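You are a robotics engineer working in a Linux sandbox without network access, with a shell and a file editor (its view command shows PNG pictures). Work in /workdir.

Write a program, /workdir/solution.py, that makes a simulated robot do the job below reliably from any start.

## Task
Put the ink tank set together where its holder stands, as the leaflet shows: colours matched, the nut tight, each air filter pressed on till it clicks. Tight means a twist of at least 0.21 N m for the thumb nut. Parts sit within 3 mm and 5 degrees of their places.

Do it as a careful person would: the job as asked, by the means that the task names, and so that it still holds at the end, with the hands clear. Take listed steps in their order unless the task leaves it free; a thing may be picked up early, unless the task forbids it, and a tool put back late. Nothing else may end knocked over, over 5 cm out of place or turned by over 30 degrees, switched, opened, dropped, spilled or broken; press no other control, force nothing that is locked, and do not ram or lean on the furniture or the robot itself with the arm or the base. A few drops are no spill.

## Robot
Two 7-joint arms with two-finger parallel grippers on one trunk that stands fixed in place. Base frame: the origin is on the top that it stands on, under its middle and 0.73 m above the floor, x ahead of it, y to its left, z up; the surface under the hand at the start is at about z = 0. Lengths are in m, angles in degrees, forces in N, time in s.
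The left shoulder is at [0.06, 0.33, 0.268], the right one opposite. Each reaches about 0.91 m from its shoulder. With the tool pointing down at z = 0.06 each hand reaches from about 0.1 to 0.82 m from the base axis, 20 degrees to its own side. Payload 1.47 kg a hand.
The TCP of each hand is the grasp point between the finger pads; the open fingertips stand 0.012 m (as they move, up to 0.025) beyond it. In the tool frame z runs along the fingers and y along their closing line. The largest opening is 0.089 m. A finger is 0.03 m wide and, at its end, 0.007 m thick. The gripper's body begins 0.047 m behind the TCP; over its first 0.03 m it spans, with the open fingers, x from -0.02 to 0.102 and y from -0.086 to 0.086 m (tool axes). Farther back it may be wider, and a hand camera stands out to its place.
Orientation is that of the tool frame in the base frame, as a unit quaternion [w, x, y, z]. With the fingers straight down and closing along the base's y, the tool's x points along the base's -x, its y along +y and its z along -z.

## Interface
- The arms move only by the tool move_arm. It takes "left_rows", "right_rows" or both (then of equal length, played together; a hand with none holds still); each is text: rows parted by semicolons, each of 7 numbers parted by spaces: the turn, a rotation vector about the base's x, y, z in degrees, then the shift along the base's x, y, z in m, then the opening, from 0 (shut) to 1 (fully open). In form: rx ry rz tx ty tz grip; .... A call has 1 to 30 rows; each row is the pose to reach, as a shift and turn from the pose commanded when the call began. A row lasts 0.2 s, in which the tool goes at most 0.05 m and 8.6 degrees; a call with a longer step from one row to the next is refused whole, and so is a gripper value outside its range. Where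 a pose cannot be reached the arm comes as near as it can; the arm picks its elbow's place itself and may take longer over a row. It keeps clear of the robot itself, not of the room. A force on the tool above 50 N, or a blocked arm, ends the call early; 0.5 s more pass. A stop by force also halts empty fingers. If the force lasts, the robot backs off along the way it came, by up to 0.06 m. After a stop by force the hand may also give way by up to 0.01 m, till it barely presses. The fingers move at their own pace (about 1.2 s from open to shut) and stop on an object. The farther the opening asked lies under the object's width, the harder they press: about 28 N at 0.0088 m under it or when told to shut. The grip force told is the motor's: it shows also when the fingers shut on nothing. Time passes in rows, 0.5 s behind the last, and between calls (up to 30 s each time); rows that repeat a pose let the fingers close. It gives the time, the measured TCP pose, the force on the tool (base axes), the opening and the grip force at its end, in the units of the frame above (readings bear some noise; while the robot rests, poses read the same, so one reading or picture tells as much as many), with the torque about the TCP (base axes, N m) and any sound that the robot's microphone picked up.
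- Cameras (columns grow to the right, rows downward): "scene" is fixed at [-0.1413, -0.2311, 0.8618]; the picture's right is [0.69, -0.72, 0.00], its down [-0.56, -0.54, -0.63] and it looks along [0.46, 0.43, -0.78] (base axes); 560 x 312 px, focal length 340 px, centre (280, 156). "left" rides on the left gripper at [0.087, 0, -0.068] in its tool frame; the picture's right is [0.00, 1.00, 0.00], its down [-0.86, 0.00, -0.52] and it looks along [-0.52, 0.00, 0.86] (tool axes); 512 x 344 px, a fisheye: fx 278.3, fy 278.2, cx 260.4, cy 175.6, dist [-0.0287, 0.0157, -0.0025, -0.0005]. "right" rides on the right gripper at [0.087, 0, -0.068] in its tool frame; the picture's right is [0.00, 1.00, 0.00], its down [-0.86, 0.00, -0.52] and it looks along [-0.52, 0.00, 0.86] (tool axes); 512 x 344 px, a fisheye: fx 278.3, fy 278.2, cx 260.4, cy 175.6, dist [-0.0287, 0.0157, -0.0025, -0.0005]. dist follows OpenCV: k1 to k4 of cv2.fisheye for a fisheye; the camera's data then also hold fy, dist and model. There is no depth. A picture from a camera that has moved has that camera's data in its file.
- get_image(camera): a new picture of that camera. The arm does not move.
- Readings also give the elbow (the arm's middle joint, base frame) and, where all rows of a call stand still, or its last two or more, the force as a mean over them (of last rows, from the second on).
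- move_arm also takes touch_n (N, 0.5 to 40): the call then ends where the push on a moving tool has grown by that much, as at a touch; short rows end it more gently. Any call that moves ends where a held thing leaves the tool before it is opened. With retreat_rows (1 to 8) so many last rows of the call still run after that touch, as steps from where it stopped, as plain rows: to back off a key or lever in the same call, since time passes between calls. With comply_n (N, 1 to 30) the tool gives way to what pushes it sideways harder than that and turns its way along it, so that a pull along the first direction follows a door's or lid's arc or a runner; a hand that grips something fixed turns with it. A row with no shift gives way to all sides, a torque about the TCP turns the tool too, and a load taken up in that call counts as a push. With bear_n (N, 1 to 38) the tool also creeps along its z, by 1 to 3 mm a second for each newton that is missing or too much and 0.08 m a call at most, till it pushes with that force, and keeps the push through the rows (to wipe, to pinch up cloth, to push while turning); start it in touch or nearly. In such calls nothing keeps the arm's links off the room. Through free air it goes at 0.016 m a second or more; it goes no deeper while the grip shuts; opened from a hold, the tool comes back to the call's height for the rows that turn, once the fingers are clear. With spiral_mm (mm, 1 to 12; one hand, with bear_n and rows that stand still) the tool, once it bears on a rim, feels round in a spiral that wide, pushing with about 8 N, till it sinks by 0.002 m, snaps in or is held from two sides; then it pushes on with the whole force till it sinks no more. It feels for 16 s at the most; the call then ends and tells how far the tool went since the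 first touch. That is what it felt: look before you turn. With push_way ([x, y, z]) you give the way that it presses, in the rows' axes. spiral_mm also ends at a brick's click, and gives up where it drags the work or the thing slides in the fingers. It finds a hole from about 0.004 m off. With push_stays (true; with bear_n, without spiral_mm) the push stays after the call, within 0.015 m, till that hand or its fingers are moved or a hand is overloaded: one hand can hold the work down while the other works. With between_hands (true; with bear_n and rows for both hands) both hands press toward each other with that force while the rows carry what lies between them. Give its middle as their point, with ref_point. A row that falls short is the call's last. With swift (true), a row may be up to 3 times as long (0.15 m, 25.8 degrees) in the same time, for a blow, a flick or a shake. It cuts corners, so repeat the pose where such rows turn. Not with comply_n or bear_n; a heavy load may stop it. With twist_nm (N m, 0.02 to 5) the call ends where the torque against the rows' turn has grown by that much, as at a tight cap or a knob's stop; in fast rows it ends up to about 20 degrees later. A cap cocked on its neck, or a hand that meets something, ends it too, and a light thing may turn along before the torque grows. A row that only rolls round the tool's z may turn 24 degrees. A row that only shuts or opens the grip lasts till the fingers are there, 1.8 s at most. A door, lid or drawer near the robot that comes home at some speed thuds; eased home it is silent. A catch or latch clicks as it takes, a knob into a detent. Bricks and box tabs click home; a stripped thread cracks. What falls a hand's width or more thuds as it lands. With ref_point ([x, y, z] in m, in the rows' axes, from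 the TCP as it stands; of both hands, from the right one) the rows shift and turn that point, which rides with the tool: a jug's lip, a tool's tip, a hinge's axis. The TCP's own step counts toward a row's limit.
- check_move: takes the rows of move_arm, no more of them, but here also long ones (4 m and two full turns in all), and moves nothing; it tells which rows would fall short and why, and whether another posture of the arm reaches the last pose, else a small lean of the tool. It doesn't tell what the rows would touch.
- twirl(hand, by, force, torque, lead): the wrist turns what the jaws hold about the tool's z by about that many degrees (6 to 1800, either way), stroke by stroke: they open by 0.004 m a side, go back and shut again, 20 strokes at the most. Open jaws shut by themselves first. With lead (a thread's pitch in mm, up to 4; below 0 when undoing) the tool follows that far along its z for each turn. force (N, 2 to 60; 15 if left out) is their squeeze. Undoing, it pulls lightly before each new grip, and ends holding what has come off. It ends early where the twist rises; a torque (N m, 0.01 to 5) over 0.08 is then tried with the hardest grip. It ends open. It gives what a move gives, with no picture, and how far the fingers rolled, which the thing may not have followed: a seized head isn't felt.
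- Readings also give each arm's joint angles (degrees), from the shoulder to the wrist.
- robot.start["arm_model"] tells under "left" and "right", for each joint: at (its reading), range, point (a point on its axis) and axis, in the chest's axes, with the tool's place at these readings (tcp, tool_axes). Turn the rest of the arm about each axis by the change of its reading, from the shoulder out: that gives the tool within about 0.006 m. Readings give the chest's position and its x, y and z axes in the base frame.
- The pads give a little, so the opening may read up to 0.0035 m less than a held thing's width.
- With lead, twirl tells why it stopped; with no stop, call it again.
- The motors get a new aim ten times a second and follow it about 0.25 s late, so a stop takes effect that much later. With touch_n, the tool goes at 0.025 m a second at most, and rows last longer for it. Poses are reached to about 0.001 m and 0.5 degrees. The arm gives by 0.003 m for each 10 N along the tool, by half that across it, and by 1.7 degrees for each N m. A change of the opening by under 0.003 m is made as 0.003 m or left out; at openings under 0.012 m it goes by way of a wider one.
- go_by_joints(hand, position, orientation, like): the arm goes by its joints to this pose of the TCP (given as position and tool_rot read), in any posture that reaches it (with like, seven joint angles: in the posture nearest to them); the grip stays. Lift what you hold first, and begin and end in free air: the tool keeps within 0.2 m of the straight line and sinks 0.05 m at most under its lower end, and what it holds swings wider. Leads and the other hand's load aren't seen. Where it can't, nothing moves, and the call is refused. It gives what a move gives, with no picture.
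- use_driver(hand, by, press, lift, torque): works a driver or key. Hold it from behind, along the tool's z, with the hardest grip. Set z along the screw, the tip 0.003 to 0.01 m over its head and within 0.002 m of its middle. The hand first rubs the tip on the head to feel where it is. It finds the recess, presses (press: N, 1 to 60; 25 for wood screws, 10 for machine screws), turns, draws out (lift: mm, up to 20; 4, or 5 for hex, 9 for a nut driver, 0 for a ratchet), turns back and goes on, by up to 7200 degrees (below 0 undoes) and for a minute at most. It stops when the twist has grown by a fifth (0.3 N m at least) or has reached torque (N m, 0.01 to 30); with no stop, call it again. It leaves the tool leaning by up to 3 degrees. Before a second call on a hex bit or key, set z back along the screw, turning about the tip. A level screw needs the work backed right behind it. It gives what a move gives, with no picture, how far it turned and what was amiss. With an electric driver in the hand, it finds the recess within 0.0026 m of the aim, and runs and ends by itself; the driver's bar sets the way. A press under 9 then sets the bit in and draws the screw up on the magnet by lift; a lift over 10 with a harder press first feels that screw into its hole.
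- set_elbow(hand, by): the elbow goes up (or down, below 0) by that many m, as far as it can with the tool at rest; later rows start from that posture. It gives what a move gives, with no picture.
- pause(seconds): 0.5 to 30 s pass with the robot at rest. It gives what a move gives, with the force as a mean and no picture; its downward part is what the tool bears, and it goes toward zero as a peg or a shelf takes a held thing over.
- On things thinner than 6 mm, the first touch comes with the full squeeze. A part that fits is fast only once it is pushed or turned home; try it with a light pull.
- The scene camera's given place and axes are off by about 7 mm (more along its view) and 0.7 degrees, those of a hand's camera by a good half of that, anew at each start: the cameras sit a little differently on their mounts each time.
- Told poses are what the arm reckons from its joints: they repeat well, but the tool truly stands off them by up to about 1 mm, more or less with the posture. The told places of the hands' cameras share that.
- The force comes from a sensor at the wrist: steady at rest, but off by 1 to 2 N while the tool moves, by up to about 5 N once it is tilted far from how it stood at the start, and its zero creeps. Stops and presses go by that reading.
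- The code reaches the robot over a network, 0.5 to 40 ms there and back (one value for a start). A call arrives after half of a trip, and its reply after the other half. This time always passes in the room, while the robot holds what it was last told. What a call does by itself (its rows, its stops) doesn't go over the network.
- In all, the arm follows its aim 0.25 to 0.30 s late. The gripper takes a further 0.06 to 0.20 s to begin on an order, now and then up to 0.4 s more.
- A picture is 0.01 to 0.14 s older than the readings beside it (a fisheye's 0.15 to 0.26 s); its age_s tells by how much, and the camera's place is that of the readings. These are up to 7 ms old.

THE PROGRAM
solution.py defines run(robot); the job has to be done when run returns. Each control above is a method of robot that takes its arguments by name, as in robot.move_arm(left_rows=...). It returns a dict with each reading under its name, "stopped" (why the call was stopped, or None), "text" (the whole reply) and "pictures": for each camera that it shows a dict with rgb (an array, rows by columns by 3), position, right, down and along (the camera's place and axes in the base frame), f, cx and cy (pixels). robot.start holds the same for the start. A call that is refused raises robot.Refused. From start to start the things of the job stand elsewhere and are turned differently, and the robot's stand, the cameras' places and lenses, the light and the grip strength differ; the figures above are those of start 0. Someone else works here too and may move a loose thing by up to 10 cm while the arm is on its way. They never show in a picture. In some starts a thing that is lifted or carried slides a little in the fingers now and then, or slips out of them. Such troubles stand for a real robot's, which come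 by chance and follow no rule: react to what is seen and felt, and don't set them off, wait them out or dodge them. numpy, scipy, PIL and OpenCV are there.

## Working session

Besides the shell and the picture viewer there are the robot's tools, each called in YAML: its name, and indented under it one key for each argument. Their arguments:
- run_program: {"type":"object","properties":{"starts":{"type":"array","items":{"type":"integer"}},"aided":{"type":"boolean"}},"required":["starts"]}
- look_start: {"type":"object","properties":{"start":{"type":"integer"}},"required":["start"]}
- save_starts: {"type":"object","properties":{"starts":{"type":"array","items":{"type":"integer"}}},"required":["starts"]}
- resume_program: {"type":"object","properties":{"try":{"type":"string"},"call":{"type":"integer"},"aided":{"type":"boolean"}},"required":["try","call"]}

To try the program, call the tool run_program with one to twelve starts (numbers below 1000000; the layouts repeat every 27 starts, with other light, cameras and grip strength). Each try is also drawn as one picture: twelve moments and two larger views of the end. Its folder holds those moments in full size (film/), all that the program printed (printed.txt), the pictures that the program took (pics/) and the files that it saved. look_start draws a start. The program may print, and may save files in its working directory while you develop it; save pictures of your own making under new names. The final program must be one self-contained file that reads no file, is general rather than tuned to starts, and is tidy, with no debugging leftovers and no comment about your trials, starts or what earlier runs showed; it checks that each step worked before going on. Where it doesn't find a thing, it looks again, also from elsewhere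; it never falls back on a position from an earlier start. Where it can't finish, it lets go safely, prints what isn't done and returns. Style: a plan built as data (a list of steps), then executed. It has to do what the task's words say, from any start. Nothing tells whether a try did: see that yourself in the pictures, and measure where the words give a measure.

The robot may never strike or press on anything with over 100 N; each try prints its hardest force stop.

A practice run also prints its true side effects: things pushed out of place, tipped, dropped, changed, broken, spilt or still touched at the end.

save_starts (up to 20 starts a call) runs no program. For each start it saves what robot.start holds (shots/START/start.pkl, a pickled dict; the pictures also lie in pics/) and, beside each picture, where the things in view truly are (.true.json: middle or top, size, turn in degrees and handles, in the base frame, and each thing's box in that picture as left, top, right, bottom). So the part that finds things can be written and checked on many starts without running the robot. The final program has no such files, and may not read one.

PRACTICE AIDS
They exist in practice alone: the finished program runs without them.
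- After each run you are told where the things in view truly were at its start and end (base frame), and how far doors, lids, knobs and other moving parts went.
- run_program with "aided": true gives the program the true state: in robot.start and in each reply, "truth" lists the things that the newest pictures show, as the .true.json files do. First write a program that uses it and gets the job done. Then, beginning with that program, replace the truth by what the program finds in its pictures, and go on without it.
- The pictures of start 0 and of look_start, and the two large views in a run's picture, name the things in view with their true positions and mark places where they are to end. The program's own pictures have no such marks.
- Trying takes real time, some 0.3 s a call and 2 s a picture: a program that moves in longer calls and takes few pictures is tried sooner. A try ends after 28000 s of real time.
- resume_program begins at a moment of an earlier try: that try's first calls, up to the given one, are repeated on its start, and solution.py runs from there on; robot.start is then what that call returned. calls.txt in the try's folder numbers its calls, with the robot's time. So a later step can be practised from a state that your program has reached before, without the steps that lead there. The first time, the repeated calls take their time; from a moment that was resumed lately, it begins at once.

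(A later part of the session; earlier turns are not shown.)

```bash
cd /workdir; ls; ls dev runs; wc runs/007_start3/log.txt runs/007_start9/log.txt; cat runs/007_start3/log.txt
```

```text
dev
pics
runs
shots
solution.py
start0
dev:
base.py
colstat.py
core.py
devlib.py
dims.py
e1.py
e2.py
e3.py
e4.py
errs.pkl
errs2.pkl
fitdims.py
fitdims2.py
mk.sh
mv.py
p0_head.py
p1_kin.py
p2_shapes.py
p3_parts.py
p4_vision.py
x1.py

runs:
003_start0
004_start0
005_start0
006_start0
006_start11
006_start13
006_start14
006_start15
006_start16
006_start17
006_start24
006_start26
006_start4
006_start7
006_start8
007_start3
007_start9
  122  3435 19908 runs/007_start3/log.txt
  120  3469 19789 runs/007_start9/log.txt
  242  6904 39697 total
calib left [ 0.9688 -3.1444  0.5463  2.286   1.3309  2.3948] [0.2606 0.1749 0.009 ] 0.024735169111693146 0.9245982726749963
pre cyan ink tank [0.4246 0.2193 0.0086] -7.93231960622785 0.9689541657765707
at t 26.0 [0.4242 0.2197 0.0832] F [0.1, -0.3, -0.2] M [0.04, 0.01, 0.01] op 0.0695 0.1 {'stopped': None} []
shut t 27.9 [0.4241 0.2197 0.0832] F [0.2, -0.2, 0.1] M [0.05, 0.04, 0.01] op 0.0499 26.8 {'stopped': None} []
lifted t 30.9 [0.4242 0.2196 0.2231] F [0.2, -0.1, -1.5] M [0.02, 0.03, 0.01] op 0.0499 27.5 {'stopped': None} []
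 inhand shift [-0.1922  0.5893  0.0582] rot [0.0332 0.1494 0.2152] 0.9270771942323163
 holder [-0.3973 -0.0958 -0.0959] -0.020885695976787803 0.875895821473251
over t 35.8 [0.2703 0.253  0.123 ] F [-0.1, -0.2, -1.1] M [0.03, -0.01, 0.0] op 0.0499 27.2 {'stopped': None} []
insert t 38.4 [0.2709 0.2529 0.0916] F [-0.2, 0.3, 0.2] M [0.03, 0.05, 0.03] op 0.0499 27.7 {'stopped': "stopped in row 9 (left hand): the force on the tool changed by as much as was asked; the commanded pose now lies on the row's line, as far along as the tool got", 'stopped in row 9 (left hand)': "the force on the tool changed by as much as was asked; the commanded pose now lies on the row's line, as far along as the tool got"} ["stopped in row 9 (left hand): the force on the tool changed by as much as was asked; the commanded pose now lies on the row's line, as far along as the tool got"]
 height over floor 2.381779853930649e-05
open t 39.6 [0.2709 0.2529 0.0916] F [-0.2, -0.4, 0.0] M [0.06, -0.03, 0.0] op 0.0625 0.0 {'stopped': None} []
 seated [ 0.9139 -0.1693 -0.2868] 0.3621150452975781 0.7169044988544545
pre magenta ink tank [0.2654 0.497  0.0084] 90.72102817510668 0.8867556903017572
at t 50.4 [0.2658 0.4967 0.083 ] F [-0.1, -0.2, -0.1] M [0.05, -0.01, 0.0] op 0.0704 0.0 {'stopped': None} []
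shut t 52.4 [0.2659 0.497  0.0834] F [-0.5, -0.5, 0.2] M [0.06, -0.04, 0.0] op 0.0499 26.9 {'stopped': None} []
lifted t 55.3 [0.2656 0.4964 0.2233] F [0.1, -0.2, -1.4] M [0.03, 0.02, 0.0] op 0.0499 27.0 {'stopped': None} []
 inhand shift [-0.5507  0.1195 -0.6769] rot [ 0.4044  0.1492 -0.0714] 0.8533533366096597
 holder [-0.1821 -0.0285 -0.0769] -0.01787885723220502 0.9102926954911773
over t 60.8 [0.2708 0.2095 0.1231] F [0.1, -0.1, -1.6] M [0.03, 0.02, 0.0] op 0.0499 27.4 {'stopped': None} []
insert t 63.3 [0.271  0.2097 0.0912] F [-0.2, -0.1, 0.3] M [0.05, 0.06, -0.01] op 0.0499 27.7 {'stopped': "stopped in row 9 (left hand): the force on the tool changed by as much as was asked; the commanded pose now lies on the row's line, as far along as the tool got", 'stopped in row 9 (left hand)': "the force on the tool changed by as much as was asked; the commanded pose now lies on the row's line, as far along as the tool got"} ["stopped in row 9 (left hand): the force on the tool changed by as much as was asked; the commanded pose now lies on the row's line, as far along as the tool got"]
 height over floor -5.032980204261461e-05
open t 64.3 [0.271  0.2097 0.0911] F [0.1, -0.3, 0.0] M [0.04, 0.02, 0.0] op 0.0625 0.1 {'stopped': None} []
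 seated [ 0.5221  0.3008 -0.2803] 0.3462203444499887 0.6535974817240939
pre yellow ink tank [0.3935 0.4568 0.0087] 124.16974107337062 0.8985494761940944
at t 75.3 [0.3926 0.4564 0.0829] F [-0.1, -0.3, -0.1] M [0.05, -0.01, 0.0] op 0.0704 0.1 {'stopped': None} []
shut t 77.2 [0.3929 0.4565 0.0832] F [-0.3, -0.3, 0.1] M [0.07, -0.04, 0.01] op 0.0499 27.5 {'stopped': None} []
lifted t 80.2 [0.3933 0.4563 0.2235] F [0.1, -0.3, -1.4] M [0.04, 0.02, -0.01] op 0.0499 27.0 {'stopped': None} []
 inhand shift [-0.294   0.2732 -0.4515] rot [ 0.4173 -0.0415 -0.0137] 0.8650793650793651
 holder [-0.3963 -0.0935 -0.0174] 0.02171482048113848 0.8787849976270466
over t 85.6 [0.2707 0.1391 0.1229] F [0.0, -0.4, -1.5] M [0.06, 0.0, 0.0] op 0.0499 27.2 {'stopped': None} []
insert t 88.1 [0.271  0.1387 0.0913] F [-0.4, -0.3, 0.4] M [0.11, 0.0, 0.01] op 0.0499 27.5 {'stopped': "stopped in row 9 (left hand): the force on the tool changed by as much as was asked; the commanded pose now lies on the row's line, as far along as the tool got", 'stopped in row 9 (left hand)': "the force on the tool changed by as much as was asked; the commanded pose now lies on the row's line, as far along as the tool got"} ["stopped in row 9 (left hand): the force on the tool changed by as much as was asked; the commanded pose now lies on the row's line, as far along as the tool got"]
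 height over floor 0.00026964832299378877
open t 89.3 [0.2712 0.1387 0.0913] F [0.0, -0.5, -0.2] M [0.08, 0.02, 0.0] op 0.0625 0.1 {'stopped': None} []
 seated [ 0.6798 -0.4    -0.1133] 0.21293881811082502 0.7051899949466833
pre black ink tank [0.2226 0.3776 0.0085] 11.665641222607366 0.8990322674906119
at t 101.8 [0.2228 0.3782 0.0829] F [0.0, -0.3, -0.1] M [0.05, 0.01, 0.0] op 0.0704 0.0 {'stopped': None} []
shut t 103.9 [0.2225 0.3782 0.0831] F [-0.2, -0.3, 0.3] M [0.07, 0.0, -0.01] op 0.0499 27.2 {'stopped': None} []
lifted t 106.9 [0.2224 0.3777 0.2232] F [0.0, -0.3, -1.3] M [0.05, 0.0, -0.01] op 0.0499 27.4 {'stopped': None} []
 inhand shift [-0.1292  0.2351 -0.6114] rot [ 0.0657 -0.497  -0.0396] 0.6316607058882714
 holder [-0.2973  0.1086  0.0555] -0.021108591188823946 0.8816271272022278
over t 112.1 [0.2702 0.0974 0.1233] F [0.0, -0.1, -1.4] M [0.03, 0.01, 0.0] op 0.0499 27.3 {'stopped': None} []
insert t 114.9 [0.2704 0.0973 0.091 ] F [-0.5, -0.1, 0.7] M [-0.01, -0.05, -0.01] op 0.0499 27.5 {'stopped': "stopped in row 10 (left hand): the force on the tool changed by as much as was asked; the commanded pose now lies on the row's line, as far along as the tool got", 'stopped in row 10 (left hand)': "the force on the tool changed by as much as was asked; the commanded pose now lies on the row's line, as far along as the tool got"} ["stopped in row 10 (left hand): the force on the tool changed by as much as was asked; the commanded pose now lies on the row's line, as far along as the tool got"]
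 height over floor -6.525443334431946e-05
open t 115.8 [0.2704 0.0973 0.0909] F [0.0, -0.5, 0.1] M [0.09, 0.0, 0.0] op 0.0625 0.1 {'stopped': None} []
 seated [0.2821 1.6002 0.0475] 0.5070452119285709 0.6840943028068189
calib right [ 3.2093 -1.6388 -6.2047  2.3912  1.6276  0.3464] [0.2609 0.1748 0.009 ] -0.004848138206238344 0.35841820376819855
pre clamp bar [ 0.2321 -0.0649  0.021 ] -0.02345051436798919 0.6934149435953543
at t 154.4 [ 0.2323 -0.065   0.0428] F [0.1, 0.4, 0.5] M [-0.07, 0.03, 0.0] op 0.0475 0.1 {'stopped': None} []
shut t 155.8 [ 0.2322 -0.065   0.0429] F [-0.3, 0.2, 1.2] M [-0.2, 0.03, 0.0] op 0.0279 28.0 {'stopped': None} []
lifted t 158.7 [ 0.2326 -0.0649  0.1828] F [-0.2, 0.3, -1.4] M [-0.04, -0.03, 0.0] op 0.0279 27.7 {'stopped': None} []
 inhand shift [ 6.0022 -0.2644 -2.4925] rot [0.0333 1.9499 0.0502] 0.5612757143607506
over t 163.3 [0.2614 0.1698 0.1436] F [-0.3, 0.3, -1.1] M [-0.04, -0.04, 0.0] op 0.0279 28.3 {'stopped': None} []
insert t 165.5 [0.2605 0.171  0.1282] F [0.2, 3.0, -0.1] M [0.01, 0.0, -0.01] op 0.0279 27.7 {'stopped': "stopped in row 8 (right hand): the force on the tool changed by as much as was asked; the commanded pose now lies on the row's line, as far along as the tool got", 'stopped in row 8 (right hand)': "the force on the tool changed by as much as was asked; the commanded pose now lies on the row's line, as far along as the tool got"} ["stopped in row 8 (right hand): the force on the tool changed by as much as was asked; the commanded pose now lies on the row's line, as far along as the tool got"]
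 height 0.011620395955952462
spiral t 169.4 [0.2612 0.1716 0.1197] F [-0.3, 0.1, 0.8] M [-0.05, -0.04, 0.02] op 0.0279 27.6 {'stopped': 'stopped in row 4 (right hand): it sank and bears again, or is held from two sides; the commanded pose is now the measured one', 'the right tool went since the first touch': [0.0004, 0.0006, -0.0087], 'stopped in row 4 (right hand)': 'it sank and bears again, or is held from two sides; the commanded pose is now the measured one'} ['the right tool went since the first touch: [0.0004, 0.0006, -0.0087]', 'stopped in row 4 (right hand): it sank and bears again, or is held from two sides; the commanded pose is now the measured one']
 height 0.003146311728688095
open t 170.3 [0.2611 0.1715 0.1195] F [-0.3, 0.4, -0.4] M [-0.07, -0.04, 0.01] op 0.0396 0.0 {'stopped': None} []
 seated [-0.2174  1.1399  2.9557] 0.7939042560640579 0.5028184107131205
pre thumb nut [ 0.2831 -0.0793  0.009 ] 138.2942321192149 0.8845487529043329
at t 179.3 [ 0.2831 -0.0789  0.0489] F [0.0, 0.6, -0.2] M [-0.08, 0.0, 0.01] op 0.0495 0.1 {'stopped': None} []
shut t 180.7 [ 0.2831 -0.0789  0.0489] F [-0.4, 0.2, 0.1] M [-0.06, -0.04, 0.0] op 0.0297 27.6 {'stopped': None} []
lifted t 183.6 [ 0.2831 -0.0792  0.1893] F [-0.1, 0.5, -0.3] M [-0.07, 0.0, 0.0] op 0.0297 27.8 {'stopped': None} []
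 inhand shift [ 0.8761 -0.4649 -0.3726] rot [-0.0166  3.6584  0.0002] 0.910093793604109
over t 189.8 [0.2614 0.1738 0.1634] F [0.1, 0.4, 0.0] M [-0.06, 0.02, 0.0] op 0.0297 27.5 {'stopped': None} []
touch t 191.7 [0.2607 0.1749 0.1533] F [0.1, 0.6, 0.5] M [-0.04, -0.01, 0.01] op 0.0297 28.1 {'stopped': "stopped in row 7 (right hand): the force on the tool changed by as much as was asked; the commanded pose now lies on the row's line, as far along as the tool got", 'stopped in row 7 (right hand)': "the force on the tool changed by as much as was asked; the commanded pose now lies on the row's line, as far along as the tool got"} ["stopped in row 7 (right hand): the force on the tool changed by as much as was asked; the commanded pose now lies on the row's line, as far along as the tool got"]
 height over stud top -0.005720907673764736
spiral t 198.0 [0.2606 0.1745 0.1532] F [-0.2, 1.4, 0.9] M [0.06, -0.03, 0.01] op 0.0297 28.1 {'stopped': 'stopped in row 4 (right hand): it sank and bears again, or is held from two sides; the commanded pose is now the measured one', 'the right tool went since the first touch': [-0.0001, -0.0004, 0.0], 'stopped in row 4 (right hand)': 'it sank and bears again, or is held from two sides; the commanded pose is now the measured one'} ['the right tool went since the first touch: [-0.0001, -0.0004, 0.0]', 'stopped in row 4 (right hand): it sank and bears again, or is held from two sides; the commanded pose is now the measured one']
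 height over stud top -0.005789049871565574
twirl t 259.2 [0.26   0.1744 0.1513] F [0.1, 0.2, 0.1] M [-0.02, 0.02, 0.01] op 0.0444 0.0 {'stopped': None, 'fingers rolled': 587.0, 'strokes': 9} ['fingers rolled: 587.0', 'strokes: 9']
 height over stud top -0.007731787348365618
twirl t 323.4 [0.2602 0.1743 0.1495] F [0.0, 0.2, 0.1] M [-0.04, 0.01, 0.0] op 0.044 0.1 {'stopped': None, 'fingers rolled': 880.0, 'strokes': 6} ['fingers rolled: 880.0', 'strokes: 6']
 height over stud top -0.009530167406343978
twirl t 393.4 [0.2603 0.1752 0.1487] F [-0.1, 0.0, 0.0] M [0.01, 0.0, 0.0] op 0.044 0.1 {'stopped': 'the twist at the wrist rose to the torque asked for', 'fingers rolled': 708.0, 'strokes': 7} ['fingers rolled: 708.0', 'strokes: 7', 'stopped: the twist at the wrist rose to the torque asked for']
 height over stud top -0.010286788134424463
pre cyan air filter [ 0.2903 -0.1477  0.009 ] 67.98200784083167 0.9809643039197633
at t 404.8 [ 0.2901 -0.1473  0.0378] F [-0.2, 0.2, 0.4] M [-0.03, -0.02, 0.01] op 0.0407 0.1 {'stopped': None} []
shut t 406.4 [ 0.2903 -0.1474  0.0377] F [-0.2, 0.2, 0.5] M [-0.03, -0.03, 0.0] op 0.0209 27.6 {'stopped': None} []
lifted t 409.3 [ 0.2904 -0.1474  0.1775] F [0.0, 0.0, 0.0] M [-0.01, 0.02, 0.0] op 0.0209 28.1 {'stopped': None} []
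 inhand shift [-0.0463 -0.143  -0.0192] rot [-0.016  -0.0817 -0.0001] 0.6316235549906467
over t 414.7 [0.2607 0.2536 0.149 ] F [-0.1, 0.3, 0.5] M [-0.05, -0.02, 0.0] op 0.0209 28.1 {'stopped': None} []
touch t 416.6 [0.261  0.2532 0.139 ] F [-0.1, 0.0, 1.0] M [0.0, -0.01, 0.0] op 0.0209 28.1 {'stopped': "stopped in row 7 (right hand): the force on the tool changed by as much as was asked; the commanded pose now lies on the row's line, as far along as the tool got", 'stopped in row 7 (right hand)': "the force on the tool changed by as much as was asked; the commanded pose now lies on the row's line, as far along as the tool got"} ["stopped in row 7 (right hand): the force on the tool changed by as much as was asked; the commanded pose now lies on the row's line, as far along as the tool got"]
 height over nipple top -0.0067069345099702166
spiral t 423.7 [0.2615 0.2526 0.1379] F [-1.3, 0.4, -0.2] M [-0.11, -0.04, 0.03] op 0.0209 28.1 {'stopped': 'stopped in row 4 (right hand): it sank and bears again, or is held from two sides; the commanded pose is now the measured one', 'the right tool went since the first touch': [0.0001, -0.0012, -0.0012], 'heard': 'snap', 'stopped in row 4 (right hand)': 'it sank and bears again, or is held from two sides; the commanded pose is now the measured one'} ['the right tool went since the first touch: [0.0001, -0.0012, -0.0012]', 'heard: snap', 'stopped in row 4 (right hand): it sank and bears again, or is held from two sides; the commanded pose is now the measured one']
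 height over nipple top -0.007811566776692508
 inhand shift [ 0.0622 -0.1099 -0.2835] rot [-0.0569 -0.7122 -0.0009] 0.6711705985221457
open t 426.0 [0.262  0.2529 0.1395] F [-0.4, 0.1, 0.2] M [-0.02, -0.05, 0.0] op 0.0319 0.1 {'stopped': None} []
pre magenta air filter [ 0.3816 -0.0341  0.009 ] 172.62010485719836 0.9802362322807312
at t 436.3 [ 0.3813 -0.0343  0.0371] F [-0.1, 0.1, 0.4] M [-0.01, -0.02, 0.0] op 0.0407 0.1 {'stopped': None} []
shut t 437.6 [ 0.3814 -0.0343  0.0372] F [0.0, 0.1, 0.5] M [0.01, 0.0, 0.0] op 0.0205 28.2 {'stopped': None} []
lifted t 440.6 [ 0.3809 -0.0347  0.1772] F [-0.5, -0.1, 0.6] M [0.01, -0.07, 0.01] op 0.0205 27.9 {'stopped': None} []
 inhand shift [-0.1472 -0.2438  0.2773] rot [-0.0727 -0.0491 -0.0005] 0.8073843610027562
over t 446.7 [0.2613 0.2104 0.1485] F [-0.3, 0.2, 0.2] M [-0.02, -0.04, 0.01] op 0.0205 27.8 {'stopped': None} []
touch t 448.7 [0.2613 0.211  0.1397] F [-0.6, -0.2, 1.1] M [0.0, -0.09, -0.01] op 0.0209 28.1 {'stopped': "stopped in row 8 (right hand): the force on the tool changed by as much as was asked; the commanded pose now lies on the row's line, as far along as the tool got", 'stopped in row 8 (right hand)': "the force on the tool changed by as much as was asked; the commanded pose now lies on the row's line, as far along as the tool got"} ["stopped in row 8 (right hand): the force on the tool changed by as much as was asked; the commanded pose now lies on the row's line, as far along as the tool got"]
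 height over nipple top -0.005796477998752131
spiral t 456.4 [0.2611 0.2101 0.1383] F [-0.4, -0.7, 0.7] M [0.05, -0.02, 0.03] op 0.0209 28.0 {'stopped': 'stopped in row 4 (right hand): it sank and bears again, or is held from two sides; the commanded pose is now the measured one', 'the right tool went since the first touch': [-0.0001, -0.0009, -0.0012], 'heard': 'snap', 'stopped in row 4 (right hand)': 'it sank and bears again, or is held from two sides; the commanded pose is now the measured one'} ['the right tool went since the first touch: [-0.0001, -0.0009, -0.0012]', 'heard: snap', 'stopped in row 4 (right hand): it sank and bears again, or is held from two sides; the commanded pose is now the measured one']
 height over nipple top -0.007182952062694314
 inhand shift [0.9058 0.0835 0.197 ] rot [ 0.0344 -0.0244  0.0003] 0.6799260862019597
open t 458.7 [0.2611 0.2101 0.1383] F [0.0, -0.3, 0.4] M [0.03, 0.0, 0.01] op 0.0323 0.1 {'stopped': None} []
pre yellow air filter [ 0.1426 -0.0225 -0.    ] -61.93775631622427 0.9592032863335176
at t 469.1 [ 0.1423 -0.0222  0.0287] F [0.0, -0.1, 0.2] M [0.01, -0.01, 0.01] op 0.0411 0.1 {'stopped': None} []
shut t 470.4 [ 0.1422 -0.0222  0.0286] F [0.0, -0.1, 0.1] M [0.02, 0.0, 0.01] op 0.0209 28.0 {'stopped': None} []
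lifted t 473.4 [ 0.1427 -0.0216  0.1689] F [-0.3, 0.1, -0.3] M [-0.02, -0.04, 0.0] op 0.0209 27.8 {'stopped': None} []
 inhand shift [-0.7728 -0.7644  0.1693] rot [-0.0416 -0.1413  0.    ] 0.632386336819229
over t 478.1 [0.2608 0.1397 0.1494] F [0.1, 0.1, 0.3] M [0.0, 0.01, 0.0] op 0.0209 28.2 {'stopped': None} []
touch t 479.6 [0.2608 0.1402 0.145 ] F [-0.3, -0.2, 0.2] M [-0.02, -0.03, 0.0] op 0.0209 28.4 {'stopped': "stopped in row 5 (right hand): the force on the tool changed by as much as was asked; the commanded pose now lies on the row's line, as far along as the tool got", 'stopped in row 5 (right hand)': "the force on the tool changed by as much as was asked; the commanded pose now lies on the row's line, as far along as the tool got"} ["stopped in row 5 (right hand): the force on the tool changed by as much as was asked; the commanded pose now lies on the row's line, as far along as the tool got"]
 height over nipple top -0.0007809924515177619
spiral t 482.5 [0.2613 0.1393 0.1386] F [-0.2, -1.1, 1.8] M [0.05, 0.02, 0.01] op 0.0209 27.9 {'stopped': 'stopped in row 4 (right hand): it sank and bears again, or is held from two sides; the commanded pose is now the measured one', 'the right tool went since the first touch': [0.0006, -0.0009, -0.0063], 'stopped in row 4 (right hand)': 'it sank and bears again, or is held from two sides; the commanded pose is now the measured one'} ['the right tool went since the first touch: [0.0006, -0.0009, -0.0063]', 'stopped in row 4 (right hand): it sank and bears again, or is held from two sides; the commanded pose is now the measured one']
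 height over nipple top -0.007191912427453262
 inhand shift [-0.7785  0.0983  0.1096] rot [ 0.0138  1.443  -0.0004] 0.41895170940755744
open t 484.7 [0.2612 0.1394 0.1386] F [0.0, -0.3, 0.0] M [0.04, 0.0, 0.01] op 0.0317 0.0 {'stopped': None} []
pre black air filter [ 0.4368 -0.0669  0.009 ] 93.07805251414955 0.9785481127825649
at t 494.5 [ 0.4364 -0.0667  0.0366] F [-0.6, 0.1, 0.1] M [-0.02, -0.08, 0.0] op 0.0407 0.0 {'stopped': None} []
shut t 495.9 [ 0.4364 -0.0668  0.0365] F [-0.5, 0.2, 0.4] M [-0.04, -0.07, 0.0] op 0.0209 27.3 {'stopped': None} []
lifted t 499.0 [ 0.4365 -0.067   0.177 ] F [-0.1, 0.1, 0.1] M [-0.01, -0.02, 0.0] op 0.0209 27.9 {'stopped': None} []
 inhand shift [-1.017  -0.5862  1.0088] rot [-0.0337 -0.0476 -0.0001] 0.8726955997500014
over t 504.9 [0.261  0.0987 0.1486] F [0.1, 0.3, 0.5] M [-0.04, 0.01, 0.0] op 0.0209 27.7 {'stopped': None} []
touch t 507.2 [0.2611 0.098  0.1382] F [-0.5, 0.0, 1.3] M [-0.03, -0.06, 0.0] op 0.0209 28.1 {'stopped': "stopped in row 9 (right hand): the force on the tool changed by as much as was asked; the commanded pose now lies on the row's line, as far along as the tool got", 'stopped in row 9 (right hand)': "the force on the tool changed by as much as was asked; the commanded pose now lies on the row's line, as far along as the tool got"} ["stopped in row 9 (right hand): the force on the tool changed by as much as was asked; the commanded pose now lies on the row's line, as far along as the tool got"]
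 height over nipple top -0.007306186467305423
spiral t 515.6 [0.2615 0.097  0.1376] F [-0.8, -0.8, 1.5] M [-0.02, 0.03, 0.0] op 0.0209 27.5 {'stopped': 'stopped in row 4 (right hand): it sank and bears again, or is held from two sides; the commanded pose is now the measured one', 'the right tool went since the first touch': [0.0003, -0.0013, -0.0002], 'stopped in row 4 (right hand)': 'it sank and bears again, or is held from two sides; the commanded pose is now the measured one'} ['the right tool went since the first touch: [0.0003, -0.0013, -0.0002]', 'stopped in row 4 (right hand): it sank and bears again, or is held from two sides; the commanded pose is now the measured one']
 height over nipple top -0.00791990056783319
 inhand shift [0.0639 0.1401 0.0234] rot [-0.0113 -0.3176 -0.    ] 0.610439419767816
open t 517.9 [0.2615 0.097  0.1376] F [0.1, -0.1, 0.1] M [0.02, 0.02, 0.01] op 0.0317 0.1 {'stopped': None} []
```

```bash
cd /workdir; cat dev/x1.py; cat dev/p0_head.py dev/p1_kin.py
```

```text
import pickle
LOG=[]
OUT=open('log.txt','w')
def say(*a): print(*a,file=OUT,flush=True)
np.set_printoptions(precision=4,suppress=True,linewidth=200)
class H:
    def __init__(s,robot,h):
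        s.r,s.h=robot,h; s.ch=Chain(robot.start,h); s.lens=Lens(robot.start['pictures'][h]); s.g=1; s.read(robot.start)
    def read(s,o,tag=None):
        w,x,y,z=o[s.h+'_tool_rot']; s.T=pose(Rotation.from_quat([x,y,z,w]).as_matrix(),o[s.h+'_position']); s.op=o[s.h+'_opening']; s.o=o
        if tag:
            extra={k:v for k,v in o.items() if not k.startswith(('left','right','chest','truth','pictures','text','clock'))}
            say(tag,'t',o['clock'],s.T[:3,3],'F',o[s.h+'_ft_force'],'M',o[s.h+'_wrist_torque'],'op',s.op,o[s.h+'_grip_force'],extra,[l for l in o['text'].split('\n') if not l.startswith(('left_','right_','chest','clock','left joints','right joints'))])
        return o
    def goj(s,T):
        q,ok=s.ch.inverse(T); x,y,z,w=Rotation.from_matrix(T[:3,:3]).as_quat()
        s.read(s.r.go_by_joints(hand=s.h,position=list(T[:3,3]),orientation=[w,x,y,z],like=list(q[0])))
    def move(s,T=None,g=None,step=0.02,hold=0,tag=None,**kw):
        T=s.T if T is None else T
        if g is not None: s.g=g
        rv=Rotation.from_matrix(T[:3,:3]@s.T[:3,:3].T).as_rotvec(degrees=True); d=T[:3,3]-s.T[:3,3]
        n=max(1,math.ceil(np.linalg.norm(d)/step),math.ceil(np.linalg.norm(rv)/6))
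        fr=[(i+1)/n for i in range(n)]+[1]*hold
        return s.read(s.r.move_arm(**{s.h+'_rows':';'.join(' '.join('%.5f'%v for v in [*(rv*f),*(d*f),s.g]) for f in fr)},**kw),tag)
    def look(s,tag):
        o=s.read(s.r.pause(seconds=0.5)); p=s.r.get_image(camera=s.h)['pictures'][s.h]
        LOG.append(dict(cam=s.h,tag=tag,read={k:v for k,v in o.items() if k not in('pictures','truth')},pic=p,err=s.lens.error.copy())); pickle.dump(LOG,open('log.pkl','wb'))
        return View(p,s.lens,s.T,s.op)
    def polar(s,az,r,z):
        c=s.ch.shoulder; return tool_down([c[0]+r*math.cos(math.radians(az)),c[1]+r*math.sin(math.radians(az)),z],az)
    def side(s,at,sides):
        Ts=[tool_down(at,a) for a in sides]; q,ok=s.ch.inverse(np.array(Ts)); return Ts[np.argmin(np.abs(q[:,6])+1000*~ok)]
REST=[.01,.01,.0005,.002,.002,.2]
def run(robot):
    L,R=H(robot,'left'),H(robot,'right')
    T={t['name']:t for t in robot.start['truth']}
    def tp(n): t=T[n]; return pose(turn(Z,t['yaw']+90),[*t['centre'][:2],t['foot_top_z'][0]])
    hs=holder_shape([CYAN,MAGENTA,YELLOW,BLACK]); H0=shift(0.26,0.175,0.009)
    def calib(A,sides):
        A.move(g=0.25); vs=[]
        for side,lean in sides:
            A.goj(tool_down([0.265,0.175,0.18],side,lean)@shift(0,0,0)); vs.append(A.look('cal'))
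        px=np.vstack([v.raw[:200].reshape(-1,3) for v in vs]).astype(float); lum=px.sum(1); top=px[(lum>np.percentile(lum,85))&(px.max(1)<250)]
        A.lens.white=np.median(top/top.sum(1,keepdims=True),0)*np.percentile(lum,94)
        for v in vs: v.develop()
        at,q=calibrate(A.lens,hs,H0,vs); say('calib',A.h,A.lens.error*1000,at[:3,3],heading(at[:3,0]),q); return at
    def pick(A,name,shape,sides,tipz,width,tag):
        at=tp(name); w=width+0.02
        G=lambda at,dz: A.side(apply(at,[0,0,tipz+finger_reach(width)+dz]),[heading(at[:3,0])+a for a in sides])
        A.goj(G(at,0.13)); A.move(G(at,0.08),g=w/0.0888,hold=3); v=A.look('pre '+name)
        at,q=refine(shape,at,[v],REST); say('pre',name,at[:3,3],heading(at[:3,0]),q)
        A.move(G(at,0.01)); A.move(G(at,0),tag='at'); A.move(g=0,tag='shut'); held=inv(A.T)@at
        A.move(shift(z=0.03)@A.T,step=0.01); A.move(shift(z=0.11)@A.T,tag='lifted'); return held
    def inhand(A,v,shape,held):
        at,q=refine(shape,A.T@held,[v],[.003,.001,.001,.01,.05,.01],axes=A.T[:3,:3]); d=inv(A.T)@at
        say(' inhand shift',(apply(d,shape.middle)-apply(held,shape.middle))*1000,'rot',Rotation.from_matrix(d[:3,:3]@held[:3,:3].T).as_rotvec(degrees=True),q); return d
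    R.goj(R.polar(0,.35,.3))
    HL=calib(L,((90,0),(0,25),(-90,0),(-170,0)))
    placed=[]
    for (n,ink),y in zip(INKS.items(),POCKETS):
        sh=tank_shape(ink); held=pick(L,n+' ink tank',sh,(90,-90),0.052,0.05,n)
        goal=HL@shift(SPIGOT,y,POCKET_FLOOR)
        L.goj(shift(z=0.125)@goal@inv(held)); L.move(shift(z=0.036)@goal@inv(held)); v=L.look('hover '+n)
        held=inhand(L,v,sh,held)
        h2,q=refine(hs,HL,[v],[.002,.002,.0003,.001,.001,.003],placed+[(sh,L.T@held)],reaches=(4,2.5,2)); say(' holder',(h2[:3,3]-HL[:3,3])*1000,heading(h2[:3,0]),q)
        goal=h2@shift(SPIGOT,y,POCKET_FLOOR)
        L.move(shift(z=0.032)@goal@inv(held),tag='over')
        L.move(shift(z=-0.004)@goal@inv(held),step=0.004,touch_n=6,tag='insert'); say(' height over floor',(L.T@held)[2,3]-goal[2,3])
        if (L.T@held)[2,3]-goal[2,3]>0.01:
            L.move(hold=3,bear_n=10,spiral_mm=4,tag='spiral'); say(' height over floor',(L.T@held)[2,3]-goal[2,3])
        L.move(g=0.062/0.0888,tag='open'); L.move(shift(z=0.05)@L.T); v=L.look('after '+n)
        at,q=refine(sh,goal,[v],[.002,.002,.003,.02,.02,.02],placed); say(' seated',(at[:3,3]-goal[:3,3])*1000,tilt_of(at),q)
        placed.append((sh,goal)); L.move(shift(z=0.09)@L.T)
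    L.goj(L.polar(10,.35,.3)); L.goj(L.polar(55,.35,.3))
    R.goj(R.polar(50,.45,.3))
    HR=calib(R,((180,0),(90,25),(0,0),(-70,0)))
    sh=bar_shape(); held=pick(R,'clamp bar',sh,(90,-90),-0.004,0.028,'bar')
    goal=HR@shift(0,0,POCKET_FLOOR+LID_TOP)
    R.goj(shift(z=0.06)@goal@inv(held)); R.move(shift(z=0.03)@goal@inv(held)); v=R.look('hover bar'); held=inhand(R,v,sh,held)
    R.move(shift(z=0.027)@goal@inv(held),tag='over')
    R.move(shift(z=-0.004)@goal@inv(held),step=0.003,touch_n=6,tag='insert'); say(' height',(R.T@held)[2,3]-goal[2,3])
    if (R.T@held)[2,3]-goal[2,3]>0.003:
        R.move(hold=3,bear_n=10,spiral_mm=4,tag='spiral'); say(' height',(R.T@held)[2,3]-goal[2,3])
    R.move(g=0.04/0.0888,tag='open'); R.move(shift(z=0.05)@R.T); v=R.look('after bar')
    at,q=refine(sh,goal,[v],[.002,.002,.003,.02,.02,.02]); say(' seated',(at[:3,3]-goal[:3,3])*1000,tilt_of(at),q)
    sh=nut_shape(); held=pick(R,'thumb nut',sh,(0,60,120,180,240,300),0.015,0.03,'nut')
    goal=HR@shift(0,0,STUD_TOP); G=lambda dz:tool_down(goal[:3,3]+dz*Z,90)@inv(pose(at=held[:3,3]))
    R.goj(G(0.04)); R.move(G(0.006)); v=R.look('hover nut'); held=inhand(R,v,sh,held)
    R.move(G(0.004),tag='over'); R.move(G(-0.015),step=0.002,touch_n=4,tag='touch'); say(' height over stud top',(R.T@held)[2,3]-goal[2,3])
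    R.move(hold=3,bear_n=6,spiral_mm=3,tag='spiral'); say(' height over stud top',(R.T@held)[2,3]-goal[2,3])
    R.look('nut on')
    for k in range(4):
        o=R.read(robot.twirl(hand='right',by=1080,lead=1.0,torque=0.3,force=20),'twirl'); say(' height over stud top',(R.T@held)[2,3]-goal[2,3]); R.look('twirl')
        if 'tight' in o['text'] or 'rose' in o['text'] or o['stopped']: break
    R.g=R.op/0.0888; R.move(shift(z=0.05)@R.T); R.look('after nut')
    for (n,ink),y in zip(INKS.items(),POCKETS):
        sh=filter_shape(ink); R.move(shift(z=0.05)@R.T); held=pick(R,n+' air filter',sh,(0,60,120,180,240,300),0.003,0.021,n)
        goal=HR@shift(0,y,POCKET_FLOOR+NIPPLE_TOP); G=lambda dz:tool_down(goal[:3,3]+dz*Z,90)@inv(pose(at=held[:3,3]))
        R.goj(G(0.05)); R.move(G(0.008)); v=R.look('hover '+n+' filter'); held=inhand(R,v,sh,held)
        R.move(G(0.003),tag='over'); R.move(G(-0.015),step=0.002,touch_n=4,tag='touch'); say(' height over nipple top',(R.T@held)[2,3]-goal[2,3])
        R.move(hold=3,bear_n=25,spiral_mm=3,tag='spiral'); say(' height over nipple top',(R.T@held)[2,3]-goal[2,3])
        v=R.look('pressed'); inhand(R,v,sh,held)
        R.move(g=0.032/0.0888,tag='open'); R.move(shift(z=0.05)@R.T); v=R.look('after '+n+' filter')
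    R.move(shift(z=0.05)@R.T); R.goj(tool_down([0.24,0.175,0.2],180)); R.look('end')
import math
from dataclasses import dataclass, field

import cv2
import numpy as np
from scipy.spatial.transform import Rotation

# ---------------------------------------------------------------- poses

X, Y, Z = np.eye(3)


def unit(v):
    v = np.asarray(v, float)
    return v / (np.linalg.norm(v, axis=-1, keepdims=True) + 1e-12)


def turn(axis, degrees):
    return Rotation.from_rotvec(unit(axis) * math.radians(degrees)).as_matrix()


def pose(rot=np.eye(3), at=(0, 0, 0)):
    out = np.eye(4)
    out[:3, :3], out[:3, 3] = rot, at
    return out


def shift(x=0.0, y=0.0, z=0.0):
    return pose(at=(x, y, z))


def inv(t):
    return np.linalg.inv(t)


def apply(t, points):
    return np.asarray(points, float) @ t[:3, :3].T + t[:3, 3]


def nudge(v):
    """The pose of a shift (m) followed by a rotation vector (rad)."""
    return pose(Rotation.from_rotvec(v[3:]).as_matrix(), v[:3])


def gap(a, b):
    """Distance (m) and angle (degrees) between two poses."""
    angle = Rotation.from_matrix(a[:3, :3].T @ b[:3, :3]).magnitude()
    return np.linalg.norm(a[:3, 3] - b[:3, 3]), math.degrees(angle)


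def blend(a, b, share):
    spin = Rotation.from_matrix(b[:3, :3] @ a[:3, :3].T).as_rotvec()
    rot = Rotation.from_rotvec(spin * share).as_matrix() @ a[:3, :3]
    return pose(rot, a[:3, 3] + share * (b[:3, 3] - a[:3, 3]))


def mean_pose(poses):
    poses = np.array(poses)
    return pose(Rotation.from_matrix(poses[:, :3, :3]).mean().as_matrix(), poses[:, :3, 3].mean(0))


def heading(v):
    return math.degrees(math.atan2(v[1], v[0]))


def tilt_of(t):
    return math.degrees(math.acos(np.clip(t[2, 2], -1, 1)))


def tool_down(at, side, lean=0.0):
    """Fingers down, the camera on the side with that heading; lean swings the tips toward that side."""
    return pose(turn(Z, side) @ turn(Y, -lean) @ np.diag([1.0, -1.0, -1.0]), at)


# ---------------------------------------------------------------- kinematics

class Chain:
    """One arm's joints. The upper arm's roll is held fixed, which keeps the elbow up."""

    FREE = [0, 1, 3, 4, 5, 6]

    def __init__(self, start, hand):
        model = start["arm_model"][hand]
        chest = pose(np.array(start["chest axes"]).T, start["chest position"])
        self.at = np.array(model["at"])
        self.low, self.high = np.array(model["range"]).T
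        self.points = apply(chest, model["point"])
        self.axes = unit(np.array(model["axis"]) @ chest[:3, :3].T)
        rot = Rotation.from_matrix(np.array(model["tool_axes"]).T).as_matrix()
        self.tool = chest @ pose(rot, model["tcp"])
        self.shoulder = self.points[0]
        self.cross = np.array([np.cross(np.eye(3), a) for a in self.axes])

    def forward(self, q):
        """For rows of joint angles: tool poses, and points and directions of the joints' axes."""
        angle = np.radians(np.atleast_2d(q) - self.at)
        rot = np.tile(np.eye(3), (len(angle), 1, 1))
        off = np.zeros((len(angle), 3))
        points, axes = [], []
        for j, k in enumerate(self.cross):
            point = rot @ self.points[j] + off
            points.append(point)
            axes.append(rot @ self.axes[j])
            a = angle[:, j, None, None]
            rot = rot @ (np.eye(3) + np.sin(a) * k + (1 - np.cos(a)) * (k @ k))
            off = point - rot @ self.points[j]
        tool = np.tile(np.eye(4), (len(angle), 1, 1))
        tool[:, :3, :3] = rot @ self.tool[:3, :3]
        tool[:, :3, 3] = rot @ self.tool[:3, 3] + off
        return tool, np.stack(points, 1), np.stack(axes, 1)

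    def guess(self, targets):
        wrist = targets[:, :3, 3] - 0.25 * targets[:, :3, 2] - self.shoulder
        q = np.tile([0.0, -10.0, 0.0, 115.0, 0.0, 75.0, 0.0], (len(targets), 1))
        q[:, 0] = np.degrees(np.arctan2(wrist[:, 1], wrist[:, 0])) * np.sign(self.axes[0, 2])
        tool, _, axes = self.forward(q)
        have, want = tool[:, :3, 1], targets[:, :3, 1]
        q[:, 6] = np.degrees(np.arctan2((np.cross(have, want) * axes[:, 6]).sum(1), (have * want).sum(1)))
        return q

    def inverse(self, targets, seed=None, margin=6.0):
        """Joint angles for tool poses, and whether each is reached inside the joints' ranges."""
        targets = np.reshape(targets, (-1, 4, 4))
        q = self.guess(targets) if seed is None else np.array(np.broadcast_to(seed, (len(targets), 7)))
        error = np.zeros(len(q))
        busy = np.arange(len(q))
        for _ in range(40):
            tool, points, axes = self.forward(q[busy])
            spin = Rotation.from_matrix(targets[busy, :3, :3] @ tool[:, :3, :3].transpose(0, 2, 1)).as_rotvec()
            miss = np.hstack([targets[busy, :3, 3] - tool[:, :3, 3], 0.3 * spin])
            error[busy] = np.linalg.norm(miss, axis=1)
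            jac = np.concatenate([np.cross(axes, tool[:, None, :3, 3] - points), 0.3 * axes], 2)[:, self.FREE]
            normal = jac @ jac.transpose(0, 2, 1) + (1e-5 + 0.1 * error[busy, None, None] ** 2) * np.eye(6)
            step = np.degrees(np.linalg.solve(normal, jac @ miss[..., None])[..., 0])
            step /= np.maximum(1, np.abs(step).max(1, keepdims=True) / 25)
            q[np.ix_(busy, self.FREE)] += step
            busy = busy[error[busy] > 1e-5]
            if not len(busy):
                break
        if seed is None:
            q[:, 6] = (q[:, 6] + 180) % 360 - 180
        inside = ((q > self.low + margin) & (q < self.high - margin)).all(1)
        return q, inside & (error < 2e-4)
```

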